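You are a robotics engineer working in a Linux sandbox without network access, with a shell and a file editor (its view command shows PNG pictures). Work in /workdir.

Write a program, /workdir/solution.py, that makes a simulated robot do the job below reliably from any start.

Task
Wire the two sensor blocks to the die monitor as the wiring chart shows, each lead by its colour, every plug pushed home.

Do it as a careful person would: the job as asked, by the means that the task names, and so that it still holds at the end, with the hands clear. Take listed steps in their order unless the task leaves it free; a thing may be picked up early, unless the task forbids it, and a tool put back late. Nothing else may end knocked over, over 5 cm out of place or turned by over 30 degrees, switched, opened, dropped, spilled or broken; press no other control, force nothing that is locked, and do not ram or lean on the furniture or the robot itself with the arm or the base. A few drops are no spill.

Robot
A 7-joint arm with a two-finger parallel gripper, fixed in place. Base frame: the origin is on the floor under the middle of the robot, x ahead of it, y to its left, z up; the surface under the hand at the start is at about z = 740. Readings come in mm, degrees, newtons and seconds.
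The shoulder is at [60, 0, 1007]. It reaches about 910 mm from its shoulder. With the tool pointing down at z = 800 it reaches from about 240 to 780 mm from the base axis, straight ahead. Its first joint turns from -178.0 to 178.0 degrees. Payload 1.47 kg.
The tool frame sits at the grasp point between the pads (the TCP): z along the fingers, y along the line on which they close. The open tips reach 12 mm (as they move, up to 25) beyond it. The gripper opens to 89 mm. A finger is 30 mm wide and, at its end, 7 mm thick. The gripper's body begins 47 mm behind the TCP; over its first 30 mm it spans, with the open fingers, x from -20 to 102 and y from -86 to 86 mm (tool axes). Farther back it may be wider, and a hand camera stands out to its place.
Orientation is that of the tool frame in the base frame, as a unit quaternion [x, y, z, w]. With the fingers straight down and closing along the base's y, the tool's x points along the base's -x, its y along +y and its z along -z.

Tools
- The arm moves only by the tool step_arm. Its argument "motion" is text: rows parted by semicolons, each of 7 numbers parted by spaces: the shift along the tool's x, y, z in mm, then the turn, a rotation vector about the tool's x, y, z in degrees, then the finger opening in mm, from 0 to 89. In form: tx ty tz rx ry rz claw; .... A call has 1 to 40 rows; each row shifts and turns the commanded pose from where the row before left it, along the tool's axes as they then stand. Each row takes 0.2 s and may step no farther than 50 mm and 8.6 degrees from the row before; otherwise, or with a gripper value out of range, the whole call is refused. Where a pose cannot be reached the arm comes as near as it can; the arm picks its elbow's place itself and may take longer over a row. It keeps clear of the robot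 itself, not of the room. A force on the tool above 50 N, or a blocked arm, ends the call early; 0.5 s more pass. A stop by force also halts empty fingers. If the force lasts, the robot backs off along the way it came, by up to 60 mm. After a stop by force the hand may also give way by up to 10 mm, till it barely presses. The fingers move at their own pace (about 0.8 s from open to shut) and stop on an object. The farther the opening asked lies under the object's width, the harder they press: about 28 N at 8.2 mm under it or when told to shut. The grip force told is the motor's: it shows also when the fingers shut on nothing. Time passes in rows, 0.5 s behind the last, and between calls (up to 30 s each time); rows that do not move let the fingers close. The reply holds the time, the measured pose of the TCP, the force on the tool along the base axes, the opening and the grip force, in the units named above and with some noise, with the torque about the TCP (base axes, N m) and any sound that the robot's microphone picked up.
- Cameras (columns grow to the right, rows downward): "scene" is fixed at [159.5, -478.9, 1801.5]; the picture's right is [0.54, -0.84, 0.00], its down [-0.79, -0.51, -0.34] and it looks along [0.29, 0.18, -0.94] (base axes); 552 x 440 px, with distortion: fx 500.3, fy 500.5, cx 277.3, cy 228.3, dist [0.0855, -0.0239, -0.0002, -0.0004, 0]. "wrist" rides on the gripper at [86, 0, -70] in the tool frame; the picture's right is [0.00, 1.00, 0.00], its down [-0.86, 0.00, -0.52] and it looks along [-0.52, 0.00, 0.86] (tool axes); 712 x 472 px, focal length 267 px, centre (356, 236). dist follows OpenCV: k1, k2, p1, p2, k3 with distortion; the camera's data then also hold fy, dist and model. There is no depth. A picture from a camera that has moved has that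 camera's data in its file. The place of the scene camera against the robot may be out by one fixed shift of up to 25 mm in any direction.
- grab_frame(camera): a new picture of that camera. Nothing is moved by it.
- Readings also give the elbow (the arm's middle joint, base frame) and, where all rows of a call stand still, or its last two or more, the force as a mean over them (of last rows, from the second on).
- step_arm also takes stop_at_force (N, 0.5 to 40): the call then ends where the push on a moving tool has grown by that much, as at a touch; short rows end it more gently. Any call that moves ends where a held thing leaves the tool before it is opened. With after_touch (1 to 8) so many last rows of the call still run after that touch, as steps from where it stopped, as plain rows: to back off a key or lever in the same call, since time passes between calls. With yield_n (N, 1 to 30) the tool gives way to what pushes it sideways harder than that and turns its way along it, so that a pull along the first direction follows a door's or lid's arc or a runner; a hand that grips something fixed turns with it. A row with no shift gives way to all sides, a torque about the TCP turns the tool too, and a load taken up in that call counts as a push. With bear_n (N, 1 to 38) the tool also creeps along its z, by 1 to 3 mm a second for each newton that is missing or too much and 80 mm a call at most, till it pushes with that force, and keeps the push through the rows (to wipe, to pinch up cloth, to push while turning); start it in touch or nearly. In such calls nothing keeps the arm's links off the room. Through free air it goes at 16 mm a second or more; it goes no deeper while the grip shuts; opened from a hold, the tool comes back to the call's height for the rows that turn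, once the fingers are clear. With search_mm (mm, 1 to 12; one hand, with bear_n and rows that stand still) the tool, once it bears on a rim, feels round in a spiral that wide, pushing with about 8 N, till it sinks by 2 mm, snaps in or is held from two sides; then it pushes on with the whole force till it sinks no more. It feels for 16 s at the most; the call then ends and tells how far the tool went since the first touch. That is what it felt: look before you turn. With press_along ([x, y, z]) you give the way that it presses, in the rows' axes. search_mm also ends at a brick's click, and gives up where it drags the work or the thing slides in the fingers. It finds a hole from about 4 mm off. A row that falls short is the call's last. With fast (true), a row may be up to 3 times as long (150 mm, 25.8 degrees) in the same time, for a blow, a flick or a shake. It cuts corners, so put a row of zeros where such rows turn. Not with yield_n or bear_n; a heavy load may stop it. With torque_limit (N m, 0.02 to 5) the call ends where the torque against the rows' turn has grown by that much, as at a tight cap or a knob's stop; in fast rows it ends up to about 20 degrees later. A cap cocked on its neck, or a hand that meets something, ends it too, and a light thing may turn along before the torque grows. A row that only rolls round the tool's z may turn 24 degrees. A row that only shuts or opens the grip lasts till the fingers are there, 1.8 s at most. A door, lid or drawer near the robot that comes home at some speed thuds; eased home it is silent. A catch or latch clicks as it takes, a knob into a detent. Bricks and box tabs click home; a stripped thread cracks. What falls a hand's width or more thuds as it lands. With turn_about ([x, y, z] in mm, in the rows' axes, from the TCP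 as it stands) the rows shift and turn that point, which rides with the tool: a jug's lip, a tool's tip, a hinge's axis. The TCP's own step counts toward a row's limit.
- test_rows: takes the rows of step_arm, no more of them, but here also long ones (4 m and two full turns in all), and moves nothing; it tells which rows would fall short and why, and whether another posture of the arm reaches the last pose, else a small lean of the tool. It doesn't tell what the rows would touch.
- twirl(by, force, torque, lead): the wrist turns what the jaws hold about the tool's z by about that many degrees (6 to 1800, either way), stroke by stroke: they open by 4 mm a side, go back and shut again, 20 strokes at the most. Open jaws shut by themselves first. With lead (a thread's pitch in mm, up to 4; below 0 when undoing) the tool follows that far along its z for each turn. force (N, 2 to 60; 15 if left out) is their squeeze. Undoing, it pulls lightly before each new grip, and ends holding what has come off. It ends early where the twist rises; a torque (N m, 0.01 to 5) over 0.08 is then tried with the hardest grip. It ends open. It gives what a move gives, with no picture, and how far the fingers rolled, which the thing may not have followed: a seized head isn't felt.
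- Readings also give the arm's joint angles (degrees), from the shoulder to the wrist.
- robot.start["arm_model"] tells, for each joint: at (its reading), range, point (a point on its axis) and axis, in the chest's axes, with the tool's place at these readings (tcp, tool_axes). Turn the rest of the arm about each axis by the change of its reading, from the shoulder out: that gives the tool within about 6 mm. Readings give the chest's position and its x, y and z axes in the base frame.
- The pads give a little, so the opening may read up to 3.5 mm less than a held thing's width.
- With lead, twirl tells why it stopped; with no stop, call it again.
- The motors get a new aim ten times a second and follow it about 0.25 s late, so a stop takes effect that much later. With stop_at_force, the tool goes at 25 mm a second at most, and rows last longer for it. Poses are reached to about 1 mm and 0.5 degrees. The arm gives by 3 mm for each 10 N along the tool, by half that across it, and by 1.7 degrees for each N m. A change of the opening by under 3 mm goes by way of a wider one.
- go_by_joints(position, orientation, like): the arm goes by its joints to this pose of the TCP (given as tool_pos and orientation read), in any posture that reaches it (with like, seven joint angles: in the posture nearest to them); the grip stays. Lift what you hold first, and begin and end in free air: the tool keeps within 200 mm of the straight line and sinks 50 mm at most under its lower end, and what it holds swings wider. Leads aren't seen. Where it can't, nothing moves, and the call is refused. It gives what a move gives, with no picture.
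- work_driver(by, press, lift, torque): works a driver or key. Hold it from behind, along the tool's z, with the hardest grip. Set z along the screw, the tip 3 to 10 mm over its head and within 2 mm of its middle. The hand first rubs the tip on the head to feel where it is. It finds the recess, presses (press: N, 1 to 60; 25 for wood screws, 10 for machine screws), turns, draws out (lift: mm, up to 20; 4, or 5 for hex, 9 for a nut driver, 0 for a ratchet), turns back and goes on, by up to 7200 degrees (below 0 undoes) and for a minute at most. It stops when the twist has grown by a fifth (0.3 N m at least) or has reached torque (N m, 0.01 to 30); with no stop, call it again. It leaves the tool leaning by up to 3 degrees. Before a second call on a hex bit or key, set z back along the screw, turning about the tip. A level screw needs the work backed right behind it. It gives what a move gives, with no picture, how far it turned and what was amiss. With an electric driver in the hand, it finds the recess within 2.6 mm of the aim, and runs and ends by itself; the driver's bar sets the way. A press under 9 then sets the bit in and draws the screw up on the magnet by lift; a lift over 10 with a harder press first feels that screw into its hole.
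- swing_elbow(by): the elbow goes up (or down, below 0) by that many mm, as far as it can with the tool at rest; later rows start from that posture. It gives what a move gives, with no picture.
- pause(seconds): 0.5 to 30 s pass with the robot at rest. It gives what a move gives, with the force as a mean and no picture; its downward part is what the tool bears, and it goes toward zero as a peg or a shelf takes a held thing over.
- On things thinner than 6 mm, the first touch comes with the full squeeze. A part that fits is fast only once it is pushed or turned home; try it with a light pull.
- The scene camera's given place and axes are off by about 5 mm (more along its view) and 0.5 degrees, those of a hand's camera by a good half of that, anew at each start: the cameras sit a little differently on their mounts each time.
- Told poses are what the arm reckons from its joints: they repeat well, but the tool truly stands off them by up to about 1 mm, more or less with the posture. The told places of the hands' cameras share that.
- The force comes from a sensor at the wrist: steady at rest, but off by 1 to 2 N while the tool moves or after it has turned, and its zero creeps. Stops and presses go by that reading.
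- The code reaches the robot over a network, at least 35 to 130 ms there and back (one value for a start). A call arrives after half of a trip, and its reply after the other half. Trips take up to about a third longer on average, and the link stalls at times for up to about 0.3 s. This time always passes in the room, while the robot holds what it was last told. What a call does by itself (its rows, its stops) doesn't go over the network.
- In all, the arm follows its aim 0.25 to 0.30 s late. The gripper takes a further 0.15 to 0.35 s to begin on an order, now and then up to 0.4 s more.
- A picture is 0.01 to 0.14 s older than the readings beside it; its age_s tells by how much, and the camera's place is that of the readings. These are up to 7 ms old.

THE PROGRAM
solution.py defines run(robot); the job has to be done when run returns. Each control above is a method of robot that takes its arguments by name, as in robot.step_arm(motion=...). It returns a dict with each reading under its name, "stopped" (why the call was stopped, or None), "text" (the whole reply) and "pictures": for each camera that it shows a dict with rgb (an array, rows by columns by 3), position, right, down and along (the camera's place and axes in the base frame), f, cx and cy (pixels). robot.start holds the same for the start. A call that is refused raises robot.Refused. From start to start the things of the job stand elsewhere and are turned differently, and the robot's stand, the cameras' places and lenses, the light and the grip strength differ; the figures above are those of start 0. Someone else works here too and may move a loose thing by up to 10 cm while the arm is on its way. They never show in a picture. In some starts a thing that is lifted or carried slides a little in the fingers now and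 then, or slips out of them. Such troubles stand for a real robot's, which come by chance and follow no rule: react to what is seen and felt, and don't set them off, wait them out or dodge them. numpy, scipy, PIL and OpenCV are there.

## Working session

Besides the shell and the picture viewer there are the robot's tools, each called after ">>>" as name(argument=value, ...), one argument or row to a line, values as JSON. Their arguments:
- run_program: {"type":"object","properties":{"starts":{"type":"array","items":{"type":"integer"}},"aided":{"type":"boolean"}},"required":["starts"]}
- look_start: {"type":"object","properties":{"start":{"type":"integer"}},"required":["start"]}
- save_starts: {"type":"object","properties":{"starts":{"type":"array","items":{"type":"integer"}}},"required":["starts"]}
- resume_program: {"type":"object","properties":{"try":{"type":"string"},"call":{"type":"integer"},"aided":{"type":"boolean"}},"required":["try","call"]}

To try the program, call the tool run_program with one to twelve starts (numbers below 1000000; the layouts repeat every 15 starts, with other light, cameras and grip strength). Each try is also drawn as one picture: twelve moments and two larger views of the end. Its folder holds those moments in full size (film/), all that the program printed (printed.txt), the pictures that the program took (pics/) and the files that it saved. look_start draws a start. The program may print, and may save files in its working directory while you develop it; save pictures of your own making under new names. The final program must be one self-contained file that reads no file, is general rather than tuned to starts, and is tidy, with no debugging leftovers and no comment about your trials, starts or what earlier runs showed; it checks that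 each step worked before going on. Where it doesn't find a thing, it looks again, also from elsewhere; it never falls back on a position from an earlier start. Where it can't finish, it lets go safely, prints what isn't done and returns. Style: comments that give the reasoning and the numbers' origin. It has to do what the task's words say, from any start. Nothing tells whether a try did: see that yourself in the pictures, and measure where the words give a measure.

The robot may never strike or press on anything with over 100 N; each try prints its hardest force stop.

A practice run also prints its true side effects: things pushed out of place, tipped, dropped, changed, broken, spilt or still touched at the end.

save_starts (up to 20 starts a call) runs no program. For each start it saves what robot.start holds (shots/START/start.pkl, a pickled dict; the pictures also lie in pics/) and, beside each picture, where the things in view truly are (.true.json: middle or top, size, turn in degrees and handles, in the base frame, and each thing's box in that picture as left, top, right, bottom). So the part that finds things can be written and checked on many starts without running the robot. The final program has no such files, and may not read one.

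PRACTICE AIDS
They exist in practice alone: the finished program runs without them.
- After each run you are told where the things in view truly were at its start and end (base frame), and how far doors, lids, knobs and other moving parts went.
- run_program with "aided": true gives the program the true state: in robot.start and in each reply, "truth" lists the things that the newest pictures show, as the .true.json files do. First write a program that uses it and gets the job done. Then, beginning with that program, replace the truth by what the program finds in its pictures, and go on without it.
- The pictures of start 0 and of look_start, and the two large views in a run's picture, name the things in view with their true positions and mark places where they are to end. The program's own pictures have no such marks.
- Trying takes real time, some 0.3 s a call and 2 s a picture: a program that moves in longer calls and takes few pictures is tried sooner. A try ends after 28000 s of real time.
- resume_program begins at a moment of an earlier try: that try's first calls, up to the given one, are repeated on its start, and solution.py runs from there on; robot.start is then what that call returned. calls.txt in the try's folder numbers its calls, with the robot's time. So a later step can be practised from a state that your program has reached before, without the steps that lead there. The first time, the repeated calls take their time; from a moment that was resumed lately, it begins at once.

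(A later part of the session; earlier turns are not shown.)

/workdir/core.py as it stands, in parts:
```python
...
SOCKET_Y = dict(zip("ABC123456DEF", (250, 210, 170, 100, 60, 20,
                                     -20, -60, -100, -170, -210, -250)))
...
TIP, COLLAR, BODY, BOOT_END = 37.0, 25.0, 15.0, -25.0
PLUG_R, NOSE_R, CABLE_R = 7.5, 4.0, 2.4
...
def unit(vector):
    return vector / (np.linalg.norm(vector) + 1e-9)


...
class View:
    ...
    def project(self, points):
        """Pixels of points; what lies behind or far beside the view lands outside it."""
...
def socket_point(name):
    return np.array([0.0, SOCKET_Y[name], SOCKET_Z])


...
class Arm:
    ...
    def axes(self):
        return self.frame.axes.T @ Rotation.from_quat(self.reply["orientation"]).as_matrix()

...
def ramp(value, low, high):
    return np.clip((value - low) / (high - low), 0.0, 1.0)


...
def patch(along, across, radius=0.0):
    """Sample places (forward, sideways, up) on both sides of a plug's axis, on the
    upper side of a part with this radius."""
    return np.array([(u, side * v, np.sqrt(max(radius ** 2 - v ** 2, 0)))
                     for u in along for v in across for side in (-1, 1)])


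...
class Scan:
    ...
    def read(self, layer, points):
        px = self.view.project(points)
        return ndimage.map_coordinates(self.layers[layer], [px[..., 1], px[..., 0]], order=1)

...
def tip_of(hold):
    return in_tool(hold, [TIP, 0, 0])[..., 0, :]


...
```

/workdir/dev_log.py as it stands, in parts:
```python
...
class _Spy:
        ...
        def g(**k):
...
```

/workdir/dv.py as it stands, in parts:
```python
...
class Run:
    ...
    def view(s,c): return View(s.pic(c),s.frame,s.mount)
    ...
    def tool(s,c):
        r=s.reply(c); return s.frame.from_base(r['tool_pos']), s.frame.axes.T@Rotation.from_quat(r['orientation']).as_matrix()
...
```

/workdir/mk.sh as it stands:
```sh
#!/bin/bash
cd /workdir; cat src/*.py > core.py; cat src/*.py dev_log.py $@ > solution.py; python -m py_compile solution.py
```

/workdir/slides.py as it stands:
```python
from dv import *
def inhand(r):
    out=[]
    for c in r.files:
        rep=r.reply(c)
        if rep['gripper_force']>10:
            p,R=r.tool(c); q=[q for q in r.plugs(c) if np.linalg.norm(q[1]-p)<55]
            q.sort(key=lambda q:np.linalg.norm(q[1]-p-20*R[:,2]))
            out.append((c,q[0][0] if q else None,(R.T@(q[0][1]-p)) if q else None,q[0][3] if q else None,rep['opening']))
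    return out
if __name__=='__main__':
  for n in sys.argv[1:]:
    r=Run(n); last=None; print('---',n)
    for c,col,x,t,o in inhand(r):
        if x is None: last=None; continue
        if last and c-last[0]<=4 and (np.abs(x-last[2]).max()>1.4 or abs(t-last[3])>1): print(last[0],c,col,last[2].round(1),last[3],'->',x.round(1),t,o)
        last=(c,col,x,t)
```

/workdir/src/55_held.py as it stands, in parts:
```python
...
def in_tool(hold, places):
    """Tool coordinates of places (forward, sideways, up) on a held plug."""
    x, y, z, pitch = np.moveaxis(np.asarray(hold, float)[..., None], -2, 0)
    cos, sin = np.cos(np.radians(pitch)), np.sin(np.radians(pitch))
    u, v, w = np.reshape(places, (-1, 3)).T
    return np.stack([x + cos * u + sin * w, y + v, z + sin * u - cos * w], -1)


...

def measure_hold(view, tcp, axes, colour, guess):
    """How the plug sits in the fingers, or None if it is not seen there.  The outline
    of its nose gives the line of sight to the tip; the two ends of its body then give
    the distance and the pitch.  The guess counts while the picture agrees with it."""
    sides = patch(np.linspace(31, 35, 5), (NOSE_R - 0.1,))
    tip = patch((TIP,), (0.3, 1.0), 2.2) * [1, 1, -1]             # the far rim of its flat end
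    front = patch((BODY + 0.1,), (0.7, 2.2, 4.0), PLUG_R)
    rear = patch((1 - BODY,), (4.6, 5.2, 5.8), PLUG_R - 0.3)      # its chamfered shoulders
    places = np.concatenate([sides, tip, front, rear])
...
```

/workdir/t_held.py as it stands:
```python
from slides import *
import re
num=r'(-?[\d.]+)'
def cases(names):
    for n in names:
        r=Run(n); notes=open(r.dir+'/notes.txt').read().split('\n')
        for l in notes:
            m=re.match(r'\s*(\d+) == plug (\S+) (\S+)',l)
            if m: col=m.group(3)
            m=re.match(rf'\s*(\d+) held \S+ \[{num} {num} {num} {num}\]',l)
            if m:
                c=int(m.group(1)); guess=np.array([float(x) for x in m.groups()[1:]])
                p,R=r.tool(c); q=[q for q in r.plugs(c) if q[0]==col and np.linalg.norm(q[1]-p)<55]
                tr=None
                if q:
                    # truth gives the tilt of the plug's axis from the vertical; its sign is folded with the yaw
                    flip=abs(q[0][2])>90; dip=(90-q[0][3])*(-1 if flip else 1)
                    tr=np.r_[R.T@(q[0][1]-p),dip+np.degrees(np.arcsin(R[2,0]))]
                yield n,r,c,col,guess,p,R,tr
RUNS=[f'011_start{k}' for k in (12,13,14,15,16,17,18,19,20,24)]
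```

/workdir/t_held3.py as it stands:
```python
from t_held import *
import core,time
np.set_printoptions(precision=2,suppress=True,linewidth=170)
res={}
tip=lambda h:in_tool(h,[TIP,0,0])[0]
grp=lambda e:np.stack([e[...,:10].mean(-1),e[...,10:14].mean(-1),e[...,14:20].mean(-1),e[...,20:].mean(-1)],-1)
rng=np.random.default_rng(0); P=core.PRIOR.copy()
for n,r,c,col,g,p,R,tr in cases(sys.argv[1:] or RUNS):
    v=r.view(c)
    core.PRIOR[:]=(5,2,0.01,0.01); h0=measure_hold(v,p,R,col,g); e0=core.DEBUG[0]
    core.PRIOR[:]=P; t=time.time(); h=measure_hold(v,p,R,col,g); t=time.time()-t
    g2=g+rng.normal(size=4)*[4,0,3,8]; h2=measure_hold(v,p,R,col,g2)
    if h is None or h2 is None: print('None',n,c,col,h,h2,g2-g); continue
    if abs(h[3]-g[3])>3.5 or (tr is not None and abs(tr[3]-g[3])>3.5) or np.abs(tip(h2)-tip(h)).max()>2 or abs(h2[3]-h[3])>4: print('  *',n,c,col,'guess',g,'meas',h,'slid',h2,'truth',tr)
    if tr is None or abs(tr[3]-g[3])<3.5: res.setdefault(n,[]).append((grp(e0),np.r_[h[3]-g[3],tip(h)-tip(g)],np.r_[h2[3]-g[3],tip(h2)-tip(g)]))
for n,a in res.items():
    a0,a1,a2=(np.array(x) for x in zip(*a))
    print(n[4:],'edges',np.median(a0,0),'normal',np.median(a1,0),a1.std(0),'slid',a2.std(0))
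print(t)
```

View /workdir/v/s.png

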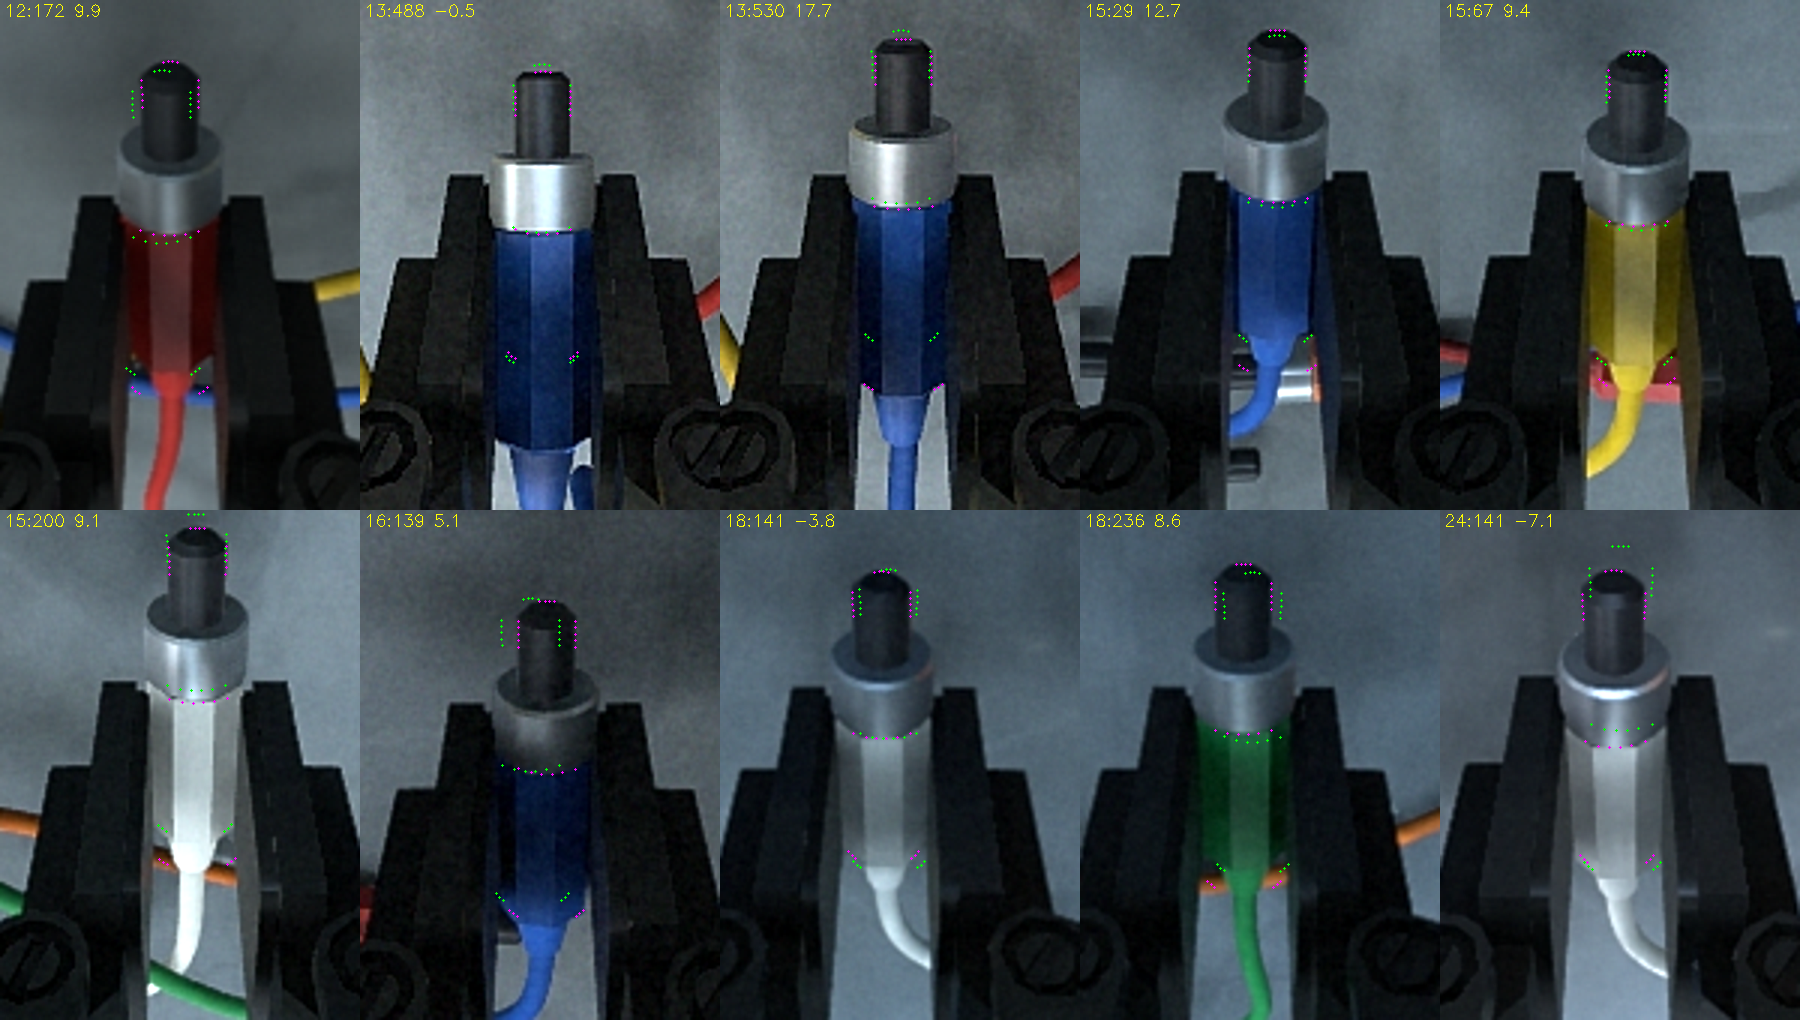

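```bash
cd /workdir && python - <<'E'
s=open('src/55_held.py').read()
old=s[s.index("def measure_hold"):]
new='''# Edges of a held plug as the camera sees it: (places, outward direction, spread in pixels).
HELD_EDGES = ((patch(np.linspace(31, 35, 5), (NOSE_R - 0.1,)), (0, 1, 0), 0.35),        # nose's sides
              (patch((TIP,), (0.3, 1.0), 2.2) * [1, 1, -1], (1, 0, 0), 0.35),           # its flat end
              (patch((BODY + 0.1,), (0.7, 2.2, 4.0), PLUG_R), (1, 0, 0), 0.35),         # body's front
              (patch((1.3 - BODY,), (4.6, 5.2, 5.8), PLUG_R - 0.3), (-1, 0, 0), 1.0),   # its shoulders
              (patch((COLLAR,), (4.8, 5.4, 6.0), PLUG_R - 0.2) * [1, 1, -1], (1, 0, 0), 0.8),  # collar's far rim
              (patch((COLLAR,), (3.2, 4.2, 5.2), PLUG_R - 0.2), (1, 0, 0), 0.8))        # and near rim


def measure_hold(view, tcp, axes, colour, guess):
    """How the plug sits in the fingers, or None if it is not seen there.  The outline of
    its nose gives the line of sight to the tip, the body's front edge the distance, the
    shoulders and the collar's face the pitch.  The guess counts while the picture agrees."""
    places = np.concatenate([edge[0] for edge in HELD_EDGES])
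    part = np.concatenate([[k] * len(edge[0]) for k, edge in enumerate(HELD_EDGES)])
    outward = np.array([edge[1] for edge in HELD_EDGES], float)[part]
    outward[:, 1] *= np.sign(places[:, 1])
    spread = np.array([edge[2] for edge in HELD_EDGES])[part]

    def pixels(hold, points):
        return view.project(tcp + in_tool(hold, points) @ axes.T)

    rgb = cv2.GaussianBlur(view.rgb.astype(np.float32), (0, 0), 0.8)
    col, row = pixels(guess, [TIP, 0, 0])[0].astype(int)
    near = rgb[max(row - 40, 0):row + 10, col - 50:col + 50].reshape(-1, 3)
    ratio = rgb / np.maximum(np.median(near, 0), 1.0)             # the table around the nose is grey
    bright = body = ratio.mean(2)
    if colour != "white":
        tint = (ratio - bright[..., None]) / (ratio.max(2, keepdims=True) + 0.15)
        col, row = pixels(guess, [0, 0, PLUG_R])[0].astype(int)
        body = 1.5 * tint @ unit(tint[row - 8:row + 8, col - 8:col + 8].mean((0, 1)))
    # For each edge an image that falls across it; grey on grey may go either way.
    images = np.stack([-bright, -bright, body, body, bright, bright])
    either_way = part >= (3 if colour == "white" else 4)
    normals = pixels(guess, places + 0.1 * outward) - pixels(guess, places)
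    normals /= np.linalg.norm(normals, axis=1, keepdims=True)

    def contrast(px, span):
        """The fall from inside to outside of each edge, were it at these pixels."""
        inside, outside = (ndimage.map_coordinates(images, np.broadcast_arrays(part, *at.T[::-1].swapaxes(1, 2)), order=1)
                           for at in (px - span * normals, px + span * normals))
        return np.where(either_way, np.abs(inside - outside), inside - outside)

    # First a coarse search, as the plug may have slid or turned between the pads.
    slides = np.array(list(itertools.product(np.arange(-15, 15, 0.6), np.arange(-2.4, 2.5, 0.8),
                                             np.arange(-12, 10, 1.5), range(-24, 37, 4))))
    holds = guess + slides
    scores = np.clip(contrast(pixels(holds, places), 1.5), -0.25, 0.25).mean(1)
    hold = holds[np.argmax(scores - np.abs(slides) @ PEN)]
    steps = np.arange(-2.5, 2.51, 0.25)
    for _ in range(2):
        px = pixels(hold, places)
        fall = contrast(px + steps[:, None, None] * normals, 0.75)
        weight = np.clip(fall - 0.6 * fall.max(0), 0, None) + 1e-9
        found = px + (steps @ weight / weight.sum(0))[:, None] * normals
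        trust = ramp(fall.max(0), 0.02, 0.1)

        def misses(hold):
            return ((pixels(hold, places) - found) * normals).sum(1)

        def residuals(hold):
            return np.r_[misses(hold) * trust / spread, (hold - guess) / PRIOR]

        hold = optimize.least_squares(residuals, hold, loss="cauchy").x
    DEBUG[:] = misses(hold), trust, part
    seen = (trust > 0.5) & (np.abs(misses(hold)) < 1.0)
    return hold if seen[part < 2].mean() > 0.7 else None


PRIOR = np.array([2.5, 1.5, 1.2, 3.0]); DEBUG = []; PEN = np.array([5, 5, 10, 6]) * 1e-4
'''
s=s.replace(old,new)
open('src/55_held.py','w').write(s)
s=open('t_held3.py').read()
s=s.replace("grp=lambda e:np.stack([e[...,:10].mean(-1),e[...,10:14].mean(-1),e[...,14:20].mean(-1),e[...,20:].mean(-1)],-1)","grp=lambda e:np.array([e[core.DEBUG[2]==k].mean() for k in range(6)])")
s=s.replace("core.PRIOR[:]=(5,2,0.01,0.01); h0=measure_hold(v,p,R,col,g); e0=core.DEBUG[0]\n    core.PRIOR[:]=P; t=time.time(); h=measure_hold(v,p,R,col,g); t=time.time()-t","t=time.time(); h=measure_hold(v,p,R,col,g); t=time.time()-t; e0=core.DEBUG[0]")
s=s.replace("print('  *',n,c,col,'guess',g,'meas',h,'slid',h2,'truth',tr)","print(' *',n[9:],c,col,'g',g.round(1),'m',h.round(1),'slid',h2.round(1),'T',tr is not None and tr[3].round())")
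open('t_held3.py','w').write(s)
E
./mk.sh && python t_held3.py | cut -c1-175
```

```text
 * 13 461 blue g [ 0.5  0.  21.5 -0.1] m [ 5.8 -0.1 15.9 16.6] slid [ 5.8 -0.1 15.9 16.6] T 16.0
 * 13 488 blue g [-4.3  0.  20.9  0.3] m [-1.8  0.1  7.  31.6] slid [-1.8  0.1  7.  31.6] T 31.0
 * 13 530 blue g [ 0.8  0.  20.7  0.2] m [-0.7  0.3 14.6 17.8] slid [-0.7  0.3 14.6 17.8] T -17.0
 * 13 572 blue g [ 0.2  0.  20.7 -0.2] m [-1.5  0.3 15.6 14.2] slid [-1.5  0.3 15.6 14.2] T -14.0
 * 16 139 blue g [-3.   0.  19.8 -0.1] m [-4.6  2.2 16.9 10.3] slid [-4.6  2.2 16.9 10.4] T 6.0
 * 16 203 blue g [-2.4  0.  22.7  0.5] m [ -0.9   1.8  22.  -10.7] slid [ -0.7   1.8  21.9 -10.8] T -10.0
 * 17 69 yellow g [ 0.   0.  19.7  0.4] m [-2.7  2.2 20.9 -4. ] slid [-2.7  2.2 20.9 -4. ] T -4.0
 * 17 126 white g [10.4  0.  19.8  0.2] m [11.6  1.9 21.  -3.8] slid [10.9  1.8 17.9  4.6] T 1.0
 * 17 145 red g [-0.2  0.  19.9  0. ] m [ 1.5  1.6 21.5 -4.8] slid [ 1.5  1.6 21.5 -4.9] T -4.0
 * 20 105 red g [-0.4  0.  19.5  0. ] m [-1.2  0.  20.7 -0.9] slid [-2.8  0.1 22.3 -0. ] T -1.0
 * 20 124 white g [-0.   0.  19.4 -0. ] m [-2.8 -0.6 20.4 -1.6] slid [-5.4 -0.5 23.9 -2.7] T -1.0
 * 24 141 white g [-0.4  0.  19.2 -0.3] m [-3.8 -0.9 20.9 -3.4] slid [-3.8 -0.9 20.9 -3.5] T -4.0
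start12 edges [ 0.04 -0.09  0.04  0.35  1.23 -0.02] normal [-0.33 -0.32  1.    0.73] [0.88 0.89 0.15 0.5 ] slid [0.91 0.91 0.15 0.53]
start13 edges [ 0.01 -0.1   0.    0.29  1.2   0.23] normal [-0.48 -1.27  0.46 -0.04] [0.91 0.43 0.28 0.5 ] slid [1.1  0.45 0.28 0.58]
start14 edges [ 0.08 -0.13  0.04  0.39  1.4   0.35] normal [-0.66  0.41  0.99  0.12] [0.63 0.85 0.22 0.54] slid [0.67 0.83 0.22 0.57]
start15 edges [ 0.01 -0.07  0.    0.35  1.26 -0.1 ] normal [ 0.3   0.89 -0.06  0.6 ] [1.07 1.05 0.24 0.32] slid [1.22 1.07 0.24 0.35]
start16 edges [ 0.04 -0.1   0.05  0.44  1.29  0.16] normal [-0.74  0.09  1.85  0.55] [0.93 1.3  0.25 0.46] slid [1.16 1.35 0.25 0.53]
start17 edges [-0.01 -0.06 -0.01  0.27  1.29  0.09] normal [-1.47 -0.61  1.87  0.04] [1.8  1.53 0.19 0.67] slid [2.23 1.47 0.19 0.53]
start18 edges [ 0.01 -0.07 -0.    0.52  1.13 -0.07] normal [ 0.51  0.23 -1.13  1.41] [1.38 0.63 0.21 0.61] slid [1.41 0.63 0.21 0.63]
start19 edges [-0.02 -0.04  0.06  0.53  1.24 -0.31] normal [-0.34 -1.44 -0.61  0.68] [0.69 0.89 0.27 0.55] slid [0.73 0.89 0.27 0.59]
start20 edges [ 0.18 -0.15  0.11  0.58  1.32  0.16] normal [-0.27 -1.53 -0.32  0.54] [0.82 0.74 0.23 0.51] slid [1.02 1.31 0.24 1.  ]
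start24 edges [ 0.03 -0.07  0.02  0.47  1.28 -0.09] normal [-0.23 -0.61 -0.9   1.46] [1.34 0.85 0.16 0.58] slid [1.86 0.93 0.16 0.74]
0.8372228145599365
```

```bash
cd /workdir && sed -i 's/patch((1.3 - BODY,)/patch((1.5 - BODY,)/; s/(4.8, 5.4, 6.0), PLUG_R - 0.2) \* \[1, 1, -1\]/(4.6, 5.1, 5.6), PLUG_R - 0.8) * [1, 1, -1]/' src/55_held.py && ./mk.sh && cat > t_held4.py <<'E'
from t_held import *
import core
np.set_printoptions(precision=2,suppress=True,linewidth=170)
res={}
for n,r,c,col,g,p,R,tr in cases(sys.argv[1:] or RUNS):
    k=next((k for k in range(c,c+5) if r.log[k-1][2].get('heard')=='snap'),None)
    if not k: continue
    h=measure_hold(r.view(c),p,R,col,g); e=core.DEBUG; ph,Rh=r.tool(k)
    s=min(SOCKET_Y,key=lambda s:abs(SOCKET_Y[s]-ph[1])); true=Rh.T@(socket_point(s)+[12,0,0]-ph)
    res.setdefault(n,[]).append(np.r_[tip_of(g)-true,tip_of(h)-true,[e[0][e[2]==j].mean() for j in (3,4)]])
for n,a in res.items(): a=np.array(a); print(n[9:],'guess',a[:,:3].mean(0),a[:,:3].std(0),'meas',a[:,3:6].mean(0),a[:,3:6].std(0),a[:,6:].mean(0))
E
python t_held4.py
```

```text
12 guess [ 0.17 -1.04  0.46] [0.83 0.08 0.28] meas [ 0.03 -0.01  1.06] [0.36 0.13 0.49] [0.48 0.12]
13 guess [ 1.41 -0.21  0.46] [0.62 0.15 0.89] meas [0.17 0.09 0.33] [0.36 0.25 1.02] [0.17 0.25]
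14 guess [-0.11 -0.55  0.33] [0.84 0.16 0.35] meas [0.09 0.47 0.47] [0.36 0.23 0.52] [0.2  0.24]
15 guess [-0.53 -0.23  0.18] [0.97 0.18 0.25] meas [ 0.15 -0.31  0.75] [0.19 0.27 0.38] [0.07 0.12]
16 guess [ 0.2  -1.15  1.37] [1.14 0.12 2.33] meas [0.41 0.68 0.93] [0.46 0.24 0.52] [0.32 0.39]
17 guess [ 0.69 -1.13  1.02] [1.37 0.15 0.53] meas [-0.01  0.71  0.77] [0.67 0.2  0.51] [0.13 0.34]
18 guess [-0.41  0.48  0.49] [0.79 0.26 0.52] meas [ 0.07 -0.57  1.5 ] [0.46 0.29 0.46] [0.17 0.1 ]
19 guess [1.59 0.83 0.29] [0.84 0.27 0.25] meas [0.1  0.17 1.03] [0.25 0.41 0.58] [0.4  0.26]
20 guess [1.43 0.37 0.37] [0.76 0.14 0.37] meas [0.07 0.09 0.93] [0.37 0.23 0.45] [0.43 0.3 ]
24 guess [1.48 0.9  0.3 ] [0.97 0.11 0.58] meas [ 0.47 -0.01  1.52] [0.26 0.19 0.34] [0.19 0.2 ]
```

```bash
cd /workdir && cat mk.sh && wc -l src/*.py dev_log.py && cat src/10_head.py src/20_arm.py
```

```text
#!/bin/bash
cd /workdir; cat src/*.py > core.py; cat src/*.py dev_log.py $@ > solution.py; python -m py_compile solution.py
  125 src/10_head.py
  110 src/20_arm.py
  105 src/30_row.py
   57 src/40_chart.py
  142 src/50_plugs.py
   85 src/55_held.py
  130 src/60_grasp.py
  384 src/70_job.py
   38 dev_log.py
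 1176 total
"""Wire the two sensor blocks to the die monitor as the wiring chart shows.

The hand camera finds the row of boxes, calibrates itself on the socket rings and
reads the chart.  Then, plug by plug: look, grip from above, measure the plug in
the fingers, push it home, and check.  The plug's nose always points to the camera's
side of the hand: that way joint 7 works in the middle of its range.

Lengths are in mm, angles in degrees.  All planning is done in the work frame: its
origin is on the table under the middle of the monitor's front, x runs into the
sockets, y to the left, z up.  The sizes of boxes, plugs and fingers were measured
in close pictures of the calibrated hand camera.
"""
import itertools
from collections import namedtuple

import cv2
import numpy as np
from scipy import ndimage, optimize
from scipy.spatial.transform import Rotation

# ---------------------------------------------------------------- the things
TABLE_Z = 740.0          # as the task gives it; refined from the sockets' height
SOCKET_Y = dict(zip("ABC123456DEF", (250, 210, 170, 100, 60, 20,
                                     -20, -60, -100, -170, -210, -250)))
SOCKET_Z = 40.0
HOLE_R, RING_R = 4.5, 10.5
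BOX_TOP = 72.0
BOXES = ((148, 272, 58), (-126, 126, 88), (-272, -148, 58))   # y from, y to, depth

# Places along a plug, forward from the middle of its coloured body.
TIP, COLLAR, BODY, BOOT_END = 37.0, 25.0, 15.0, -25.0
PLUG_R, NOSE_R, CABLE_R = 7.5, 4.0, 2.4
# What the gripper's opening may read on a plug's eight-sided body, and on a cable.
PLUG_WIDTHS, CABLE_WIDTHS = (12.0, 17.5), (1.0, 7.0)

# Hue bands of the leads once the table's own colour is divided out.
HUES = {"red": (-25, 12), "orange": (12, 33), "yellow": (33, 75),
        "green": (85, 180), "blue": (195, 255)}
COLOURS = (*HUES, "white")

# ---------------------------------------------------------------- the robot
FINGER_TIP = 25.0        # nearly shut fingers end this far beyond the TCP
FINGER_HALF = 15.0       # half a finger's width
# A finger from its tip up: (height above the tip, thickness outward from the pad).
FINGER_SHAPE = ((0, 7), (16, 7), (17, 13), (37, 13), (43, 19), (50, 22), (57, 33), (72, 34))
CAMERA_AT = np.array([86.0, 0.0, -70.0])
WIDE_OPEN = 89.0


class Trouble(Exception):
    """A step did not work out; the message says what was seen or felt."""


def wrap(angle):
    return (angle + 180.0) % 360.0 - 180.0


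def unit(vector):
    return vector / (np.linalg.norm(vector) + 1e-9)


def direction(heading):
    return np.array([np.cos(np.radians(heading)), np.sin(np.radians(heading)), 0.0])


def attitude(heading, tilt=0.0, roll=0.0):
    """Tool axes.  With no tilt or roll the fingers point down and the camera's side
    faces `heading`; tilt swings the fingers forward, roll swings them to the left."""
    turn = Rotation.from_euler("ZXY", [heading, roll, -tilt], degrees=True)
    return turn.as_matrix() * [1.0, -1.0, -1.0]


class Frame:
    """A level frame, given by its origin and heading in the base frame."""

    def __init__(self, origin=(0.0, 0.0, TABLE_Z), heading=0.0):
        self.origin, self.heading = np.array(origin, float), float(heading)
        self.axes = Rotation.from_euler("z", heading, degrees=True).as_matrix()

    def from_base(self, point):
        return (np.asarray(point, float) - self.origin) @ self.axes

    def to_base(self, point):
        return self.axes @ np.asarray(point, float) + self.origin


class View:
    """A picture with its camera's place in a frame.  `mount` corrects the told place:
    a shift and a rotation vector, both in the camera's axes."""

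    def __init__(self, picture, frame, mount=np.zeros(6)):
        self.picture, self.rgb = picture, picture["rgb"]
        told = np.array([picture["right"], picture["down"], picture["along"]], float).T
        self.origin = frame.from_base(picture["position"] + told @ mount[:3])
        self.axes = frame.axes.T @ told @ Rotation.from_rotvec(mount[3:], degrees=True).as_matrix()

    def project(self, points):
        """Pixels of points; what lies behind or far beside the view lands outside it."""
        c = (np.asarray(points, float) - self.origin) @ self.axes
        n = np.clip(c[..., :2] / np.maximum(c[..., 2:], 1e-3), -20, 20)
        pic = self.picture
        if "dist" in pic:    # only the radial terms matter at the scene camera's accuracy
            r2 = np.minimum((n ** 2).sum(-1, keepdims=True), 1.0)
            n = n * (1 + pic["dist"][0] * r2 + pic["dist"][1] * r2 ** 2)
        return n * pic["f"] + [pic["cx"], pic["cy"]]

    def shows(self, points, border=2):
        px = self.project(points)
        return ((px > border) & (px < np.array(self.rgb.shape[1::-1]) - 1 - border)).all(-1)

    def sample(self, points, image=None):
        """The picture (or an image laid over it) at a two-dimensional array of points."""
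        px = self.project(points).astype(np.float32)
        image = self.rgb if image is None else image
        return cv2.remap(image.astype(np.float32), px[..., 0], px[..., 1], cv2.INTER_LINEAR)


def level_grid(xs, ys, z):
    return np.stack(np.broadcast_arrays(xs[:, None], ys[None, :], float(z)), -1)


def socket_point(name):
    return np.array([0.0, SOCKET_Y[name], SOCKET_Z])


# ================================================================ moving
class Arm:
    """Moves through poses (x, y, z, heading, tilt, roll) of the work frame.  Headings
    are not wrapped, so the caller decides which way round the wrist turns."""

    def __init__(self, robot):
        self.robot, self.reply = robot, robot.start
        self.frame, self.mount = Frame(), np.zeros(6)
        self.claw, self.heading = WIDE_OPEN, 0.0
        model = robot.start["arm_model"]
        shoulder, elbow, wrist, flange = (np.array(model["point"][i]) for i in (1, 3, 4, 6))
        self.shoulder = shoulder + robot.start["chest position"]
        self.span = np.linalg.norm(elbow - shoulder) + np.linalg.norm(wrist - elbow)
        tool_z = np.array(model["axis"][6])
        self.hand_length = (model["tcp"] - wrist) @ tool_z
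        self.wrist_offset = np.linalg.norm(np.cross(flange - wrist, tool_z))

    @property
    def position(self):
        return self.frame.from_base(self.reply["tool_pos"])

    @property
    def axes(self):
        return self.frame.axes.T @ Rotation.from_quat(self.reply["orientation"]).as_matrix()

    @property
    def pose(self):
        turn = Rotation.from_matrix(self.axes * [1.0, -1.0, -1.0])
        heading, roll, pitch = turn.as_euler("ZXY", degrees=True)
        return np.array([*self.position, self.heading + wrap(heading - self.heading), -pitch, roll])

    def reaches(self, pose, spare=15.0):
        """Whether the wrist's centre stays `spare` short of the stretched arm."""
        tool_z = attitude(*pose[3:])[:, 2]
        ray = pose[:3] - self.hand_length * tool_z - self.frame.from_base(self.shoulder)
        across = np.linalg.norm(np.cross(ray, tool_z)) - self.wrist_offset
        return np.hypot(ray @ tool_z, across) < self.span - spare

    def bearing(self, point):
        """The heading at which joint 7 stands mid-range with the hand at this point."""
        ray = np.asarray(point)[:3] - self.frame.from_base(self.shoulder)
        return np.degrees(np.arctan2(ray[1], ray[0]))

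    def swing_to(self, pose):
        """Go by the joints, into the elbow-up posture with joint 7 mid-range."""
        pose = np.asarray(pose, float)
        turn = Rotation.from_matrix(self.frame.axes @ attitude(*pose[3:]))
        bearing = self.bearing(pose)
        like = [wrap(self.frame.heading + bearing), 0, 0, 115, 0, 65 - pose[4], bearing - pose[3]]
        try:
            self.reply = self.robot.go_by_joints(position=self.frame.to_base(pose[:3]).tolist(),
                                                 orientation=turn.as_quat().tolist(),
                                                 like=[float(a) for a in like])
            self.heading = pose[3]
        except self.robot.Refused:
            self.move(pose)
        self.confirm(pose, 15)

    def go(self, *poses, **options):
        """A move through free air, which has to arrive."""
        stopped = self.move(*poses, **options)
        if stopped:
            raise Trouble(stopped)
        self.confirm(poses[-1], 5)

    def confirm(self, pose, tolerance):
        miss = np.linalg.norm(self.position - pose[:3])
        if miss > tolerance or np.abs(wrap(self.pose[3:] - pose[3:])).max() > tolerance:
            raise Trouble(f"the hand did not get to its pose ({miss:.0f} mm off)")

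    def move(self, *poses, step=45.0, turn=8.0, rest=0, **options):
        """Straight legs through the poses, `step` mm and `turn` degrees a row at most.
        Returns why the arm stopped early, or None."""
        path = [self.pose]
        for goal in poses:
            start, leg = path[-1], np.asarray(goal, float) - path[-1]
            count = int(np.ceil(max(np.linalg.norm(leg[:3]) / step, np.abs(leg[3:]).sum() / turn, 1)))
            path += [start + leg * (k + 1) / count for k in range(count)]
        path += [path[-1]] * rest
        for first in range(0, len(path) - 1, 40):        # a call takes 40 rows
            part, rows = path[first:first + 41], []
            for a, b in zip(part, part[1:]):
                axes = attitude(*a[3:])
                spin = Rotation.from_matrix(axes.T @ attitude(*b[3:])).as_rotvec(degrees=True)
                rows.append([*(axes.T @ (b[:3] - a[:3])), *spin])
            self.heading = (part[0][3] + part[-1][3]) / 2
            self.send(rows, **options)
            self.heading = self.pose[3]
            if self.reply["stopped"]:
                return self.reply["stopped"]
        return None

    def shift(self, offset, **options):
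        return self.move(self.pose + [*offset, 0, 0, 0], **options)

    def send(self, rows, **options):
        motion = "; ".join(" ".join(f"{v:.3f}" for v in (*row, self.claw)) for row in rows)
        self.reply = self.robot.step_arm(motion=motion, **options)

    def grip(self, opening):
        """Set the fingers and wait for them; returns the opening that they reach."""
        self.claw = opening
        self.send([[0] * 6] * 2)
        return self.reply["opening"]

    def look(self, camera="wrist"):
        picture = self.robot.grab_frame(camera=camera)["pictures"][camera]
        return View(picture, self.frame, self.mount if camera == "wrist" else np.zeros(6))
```

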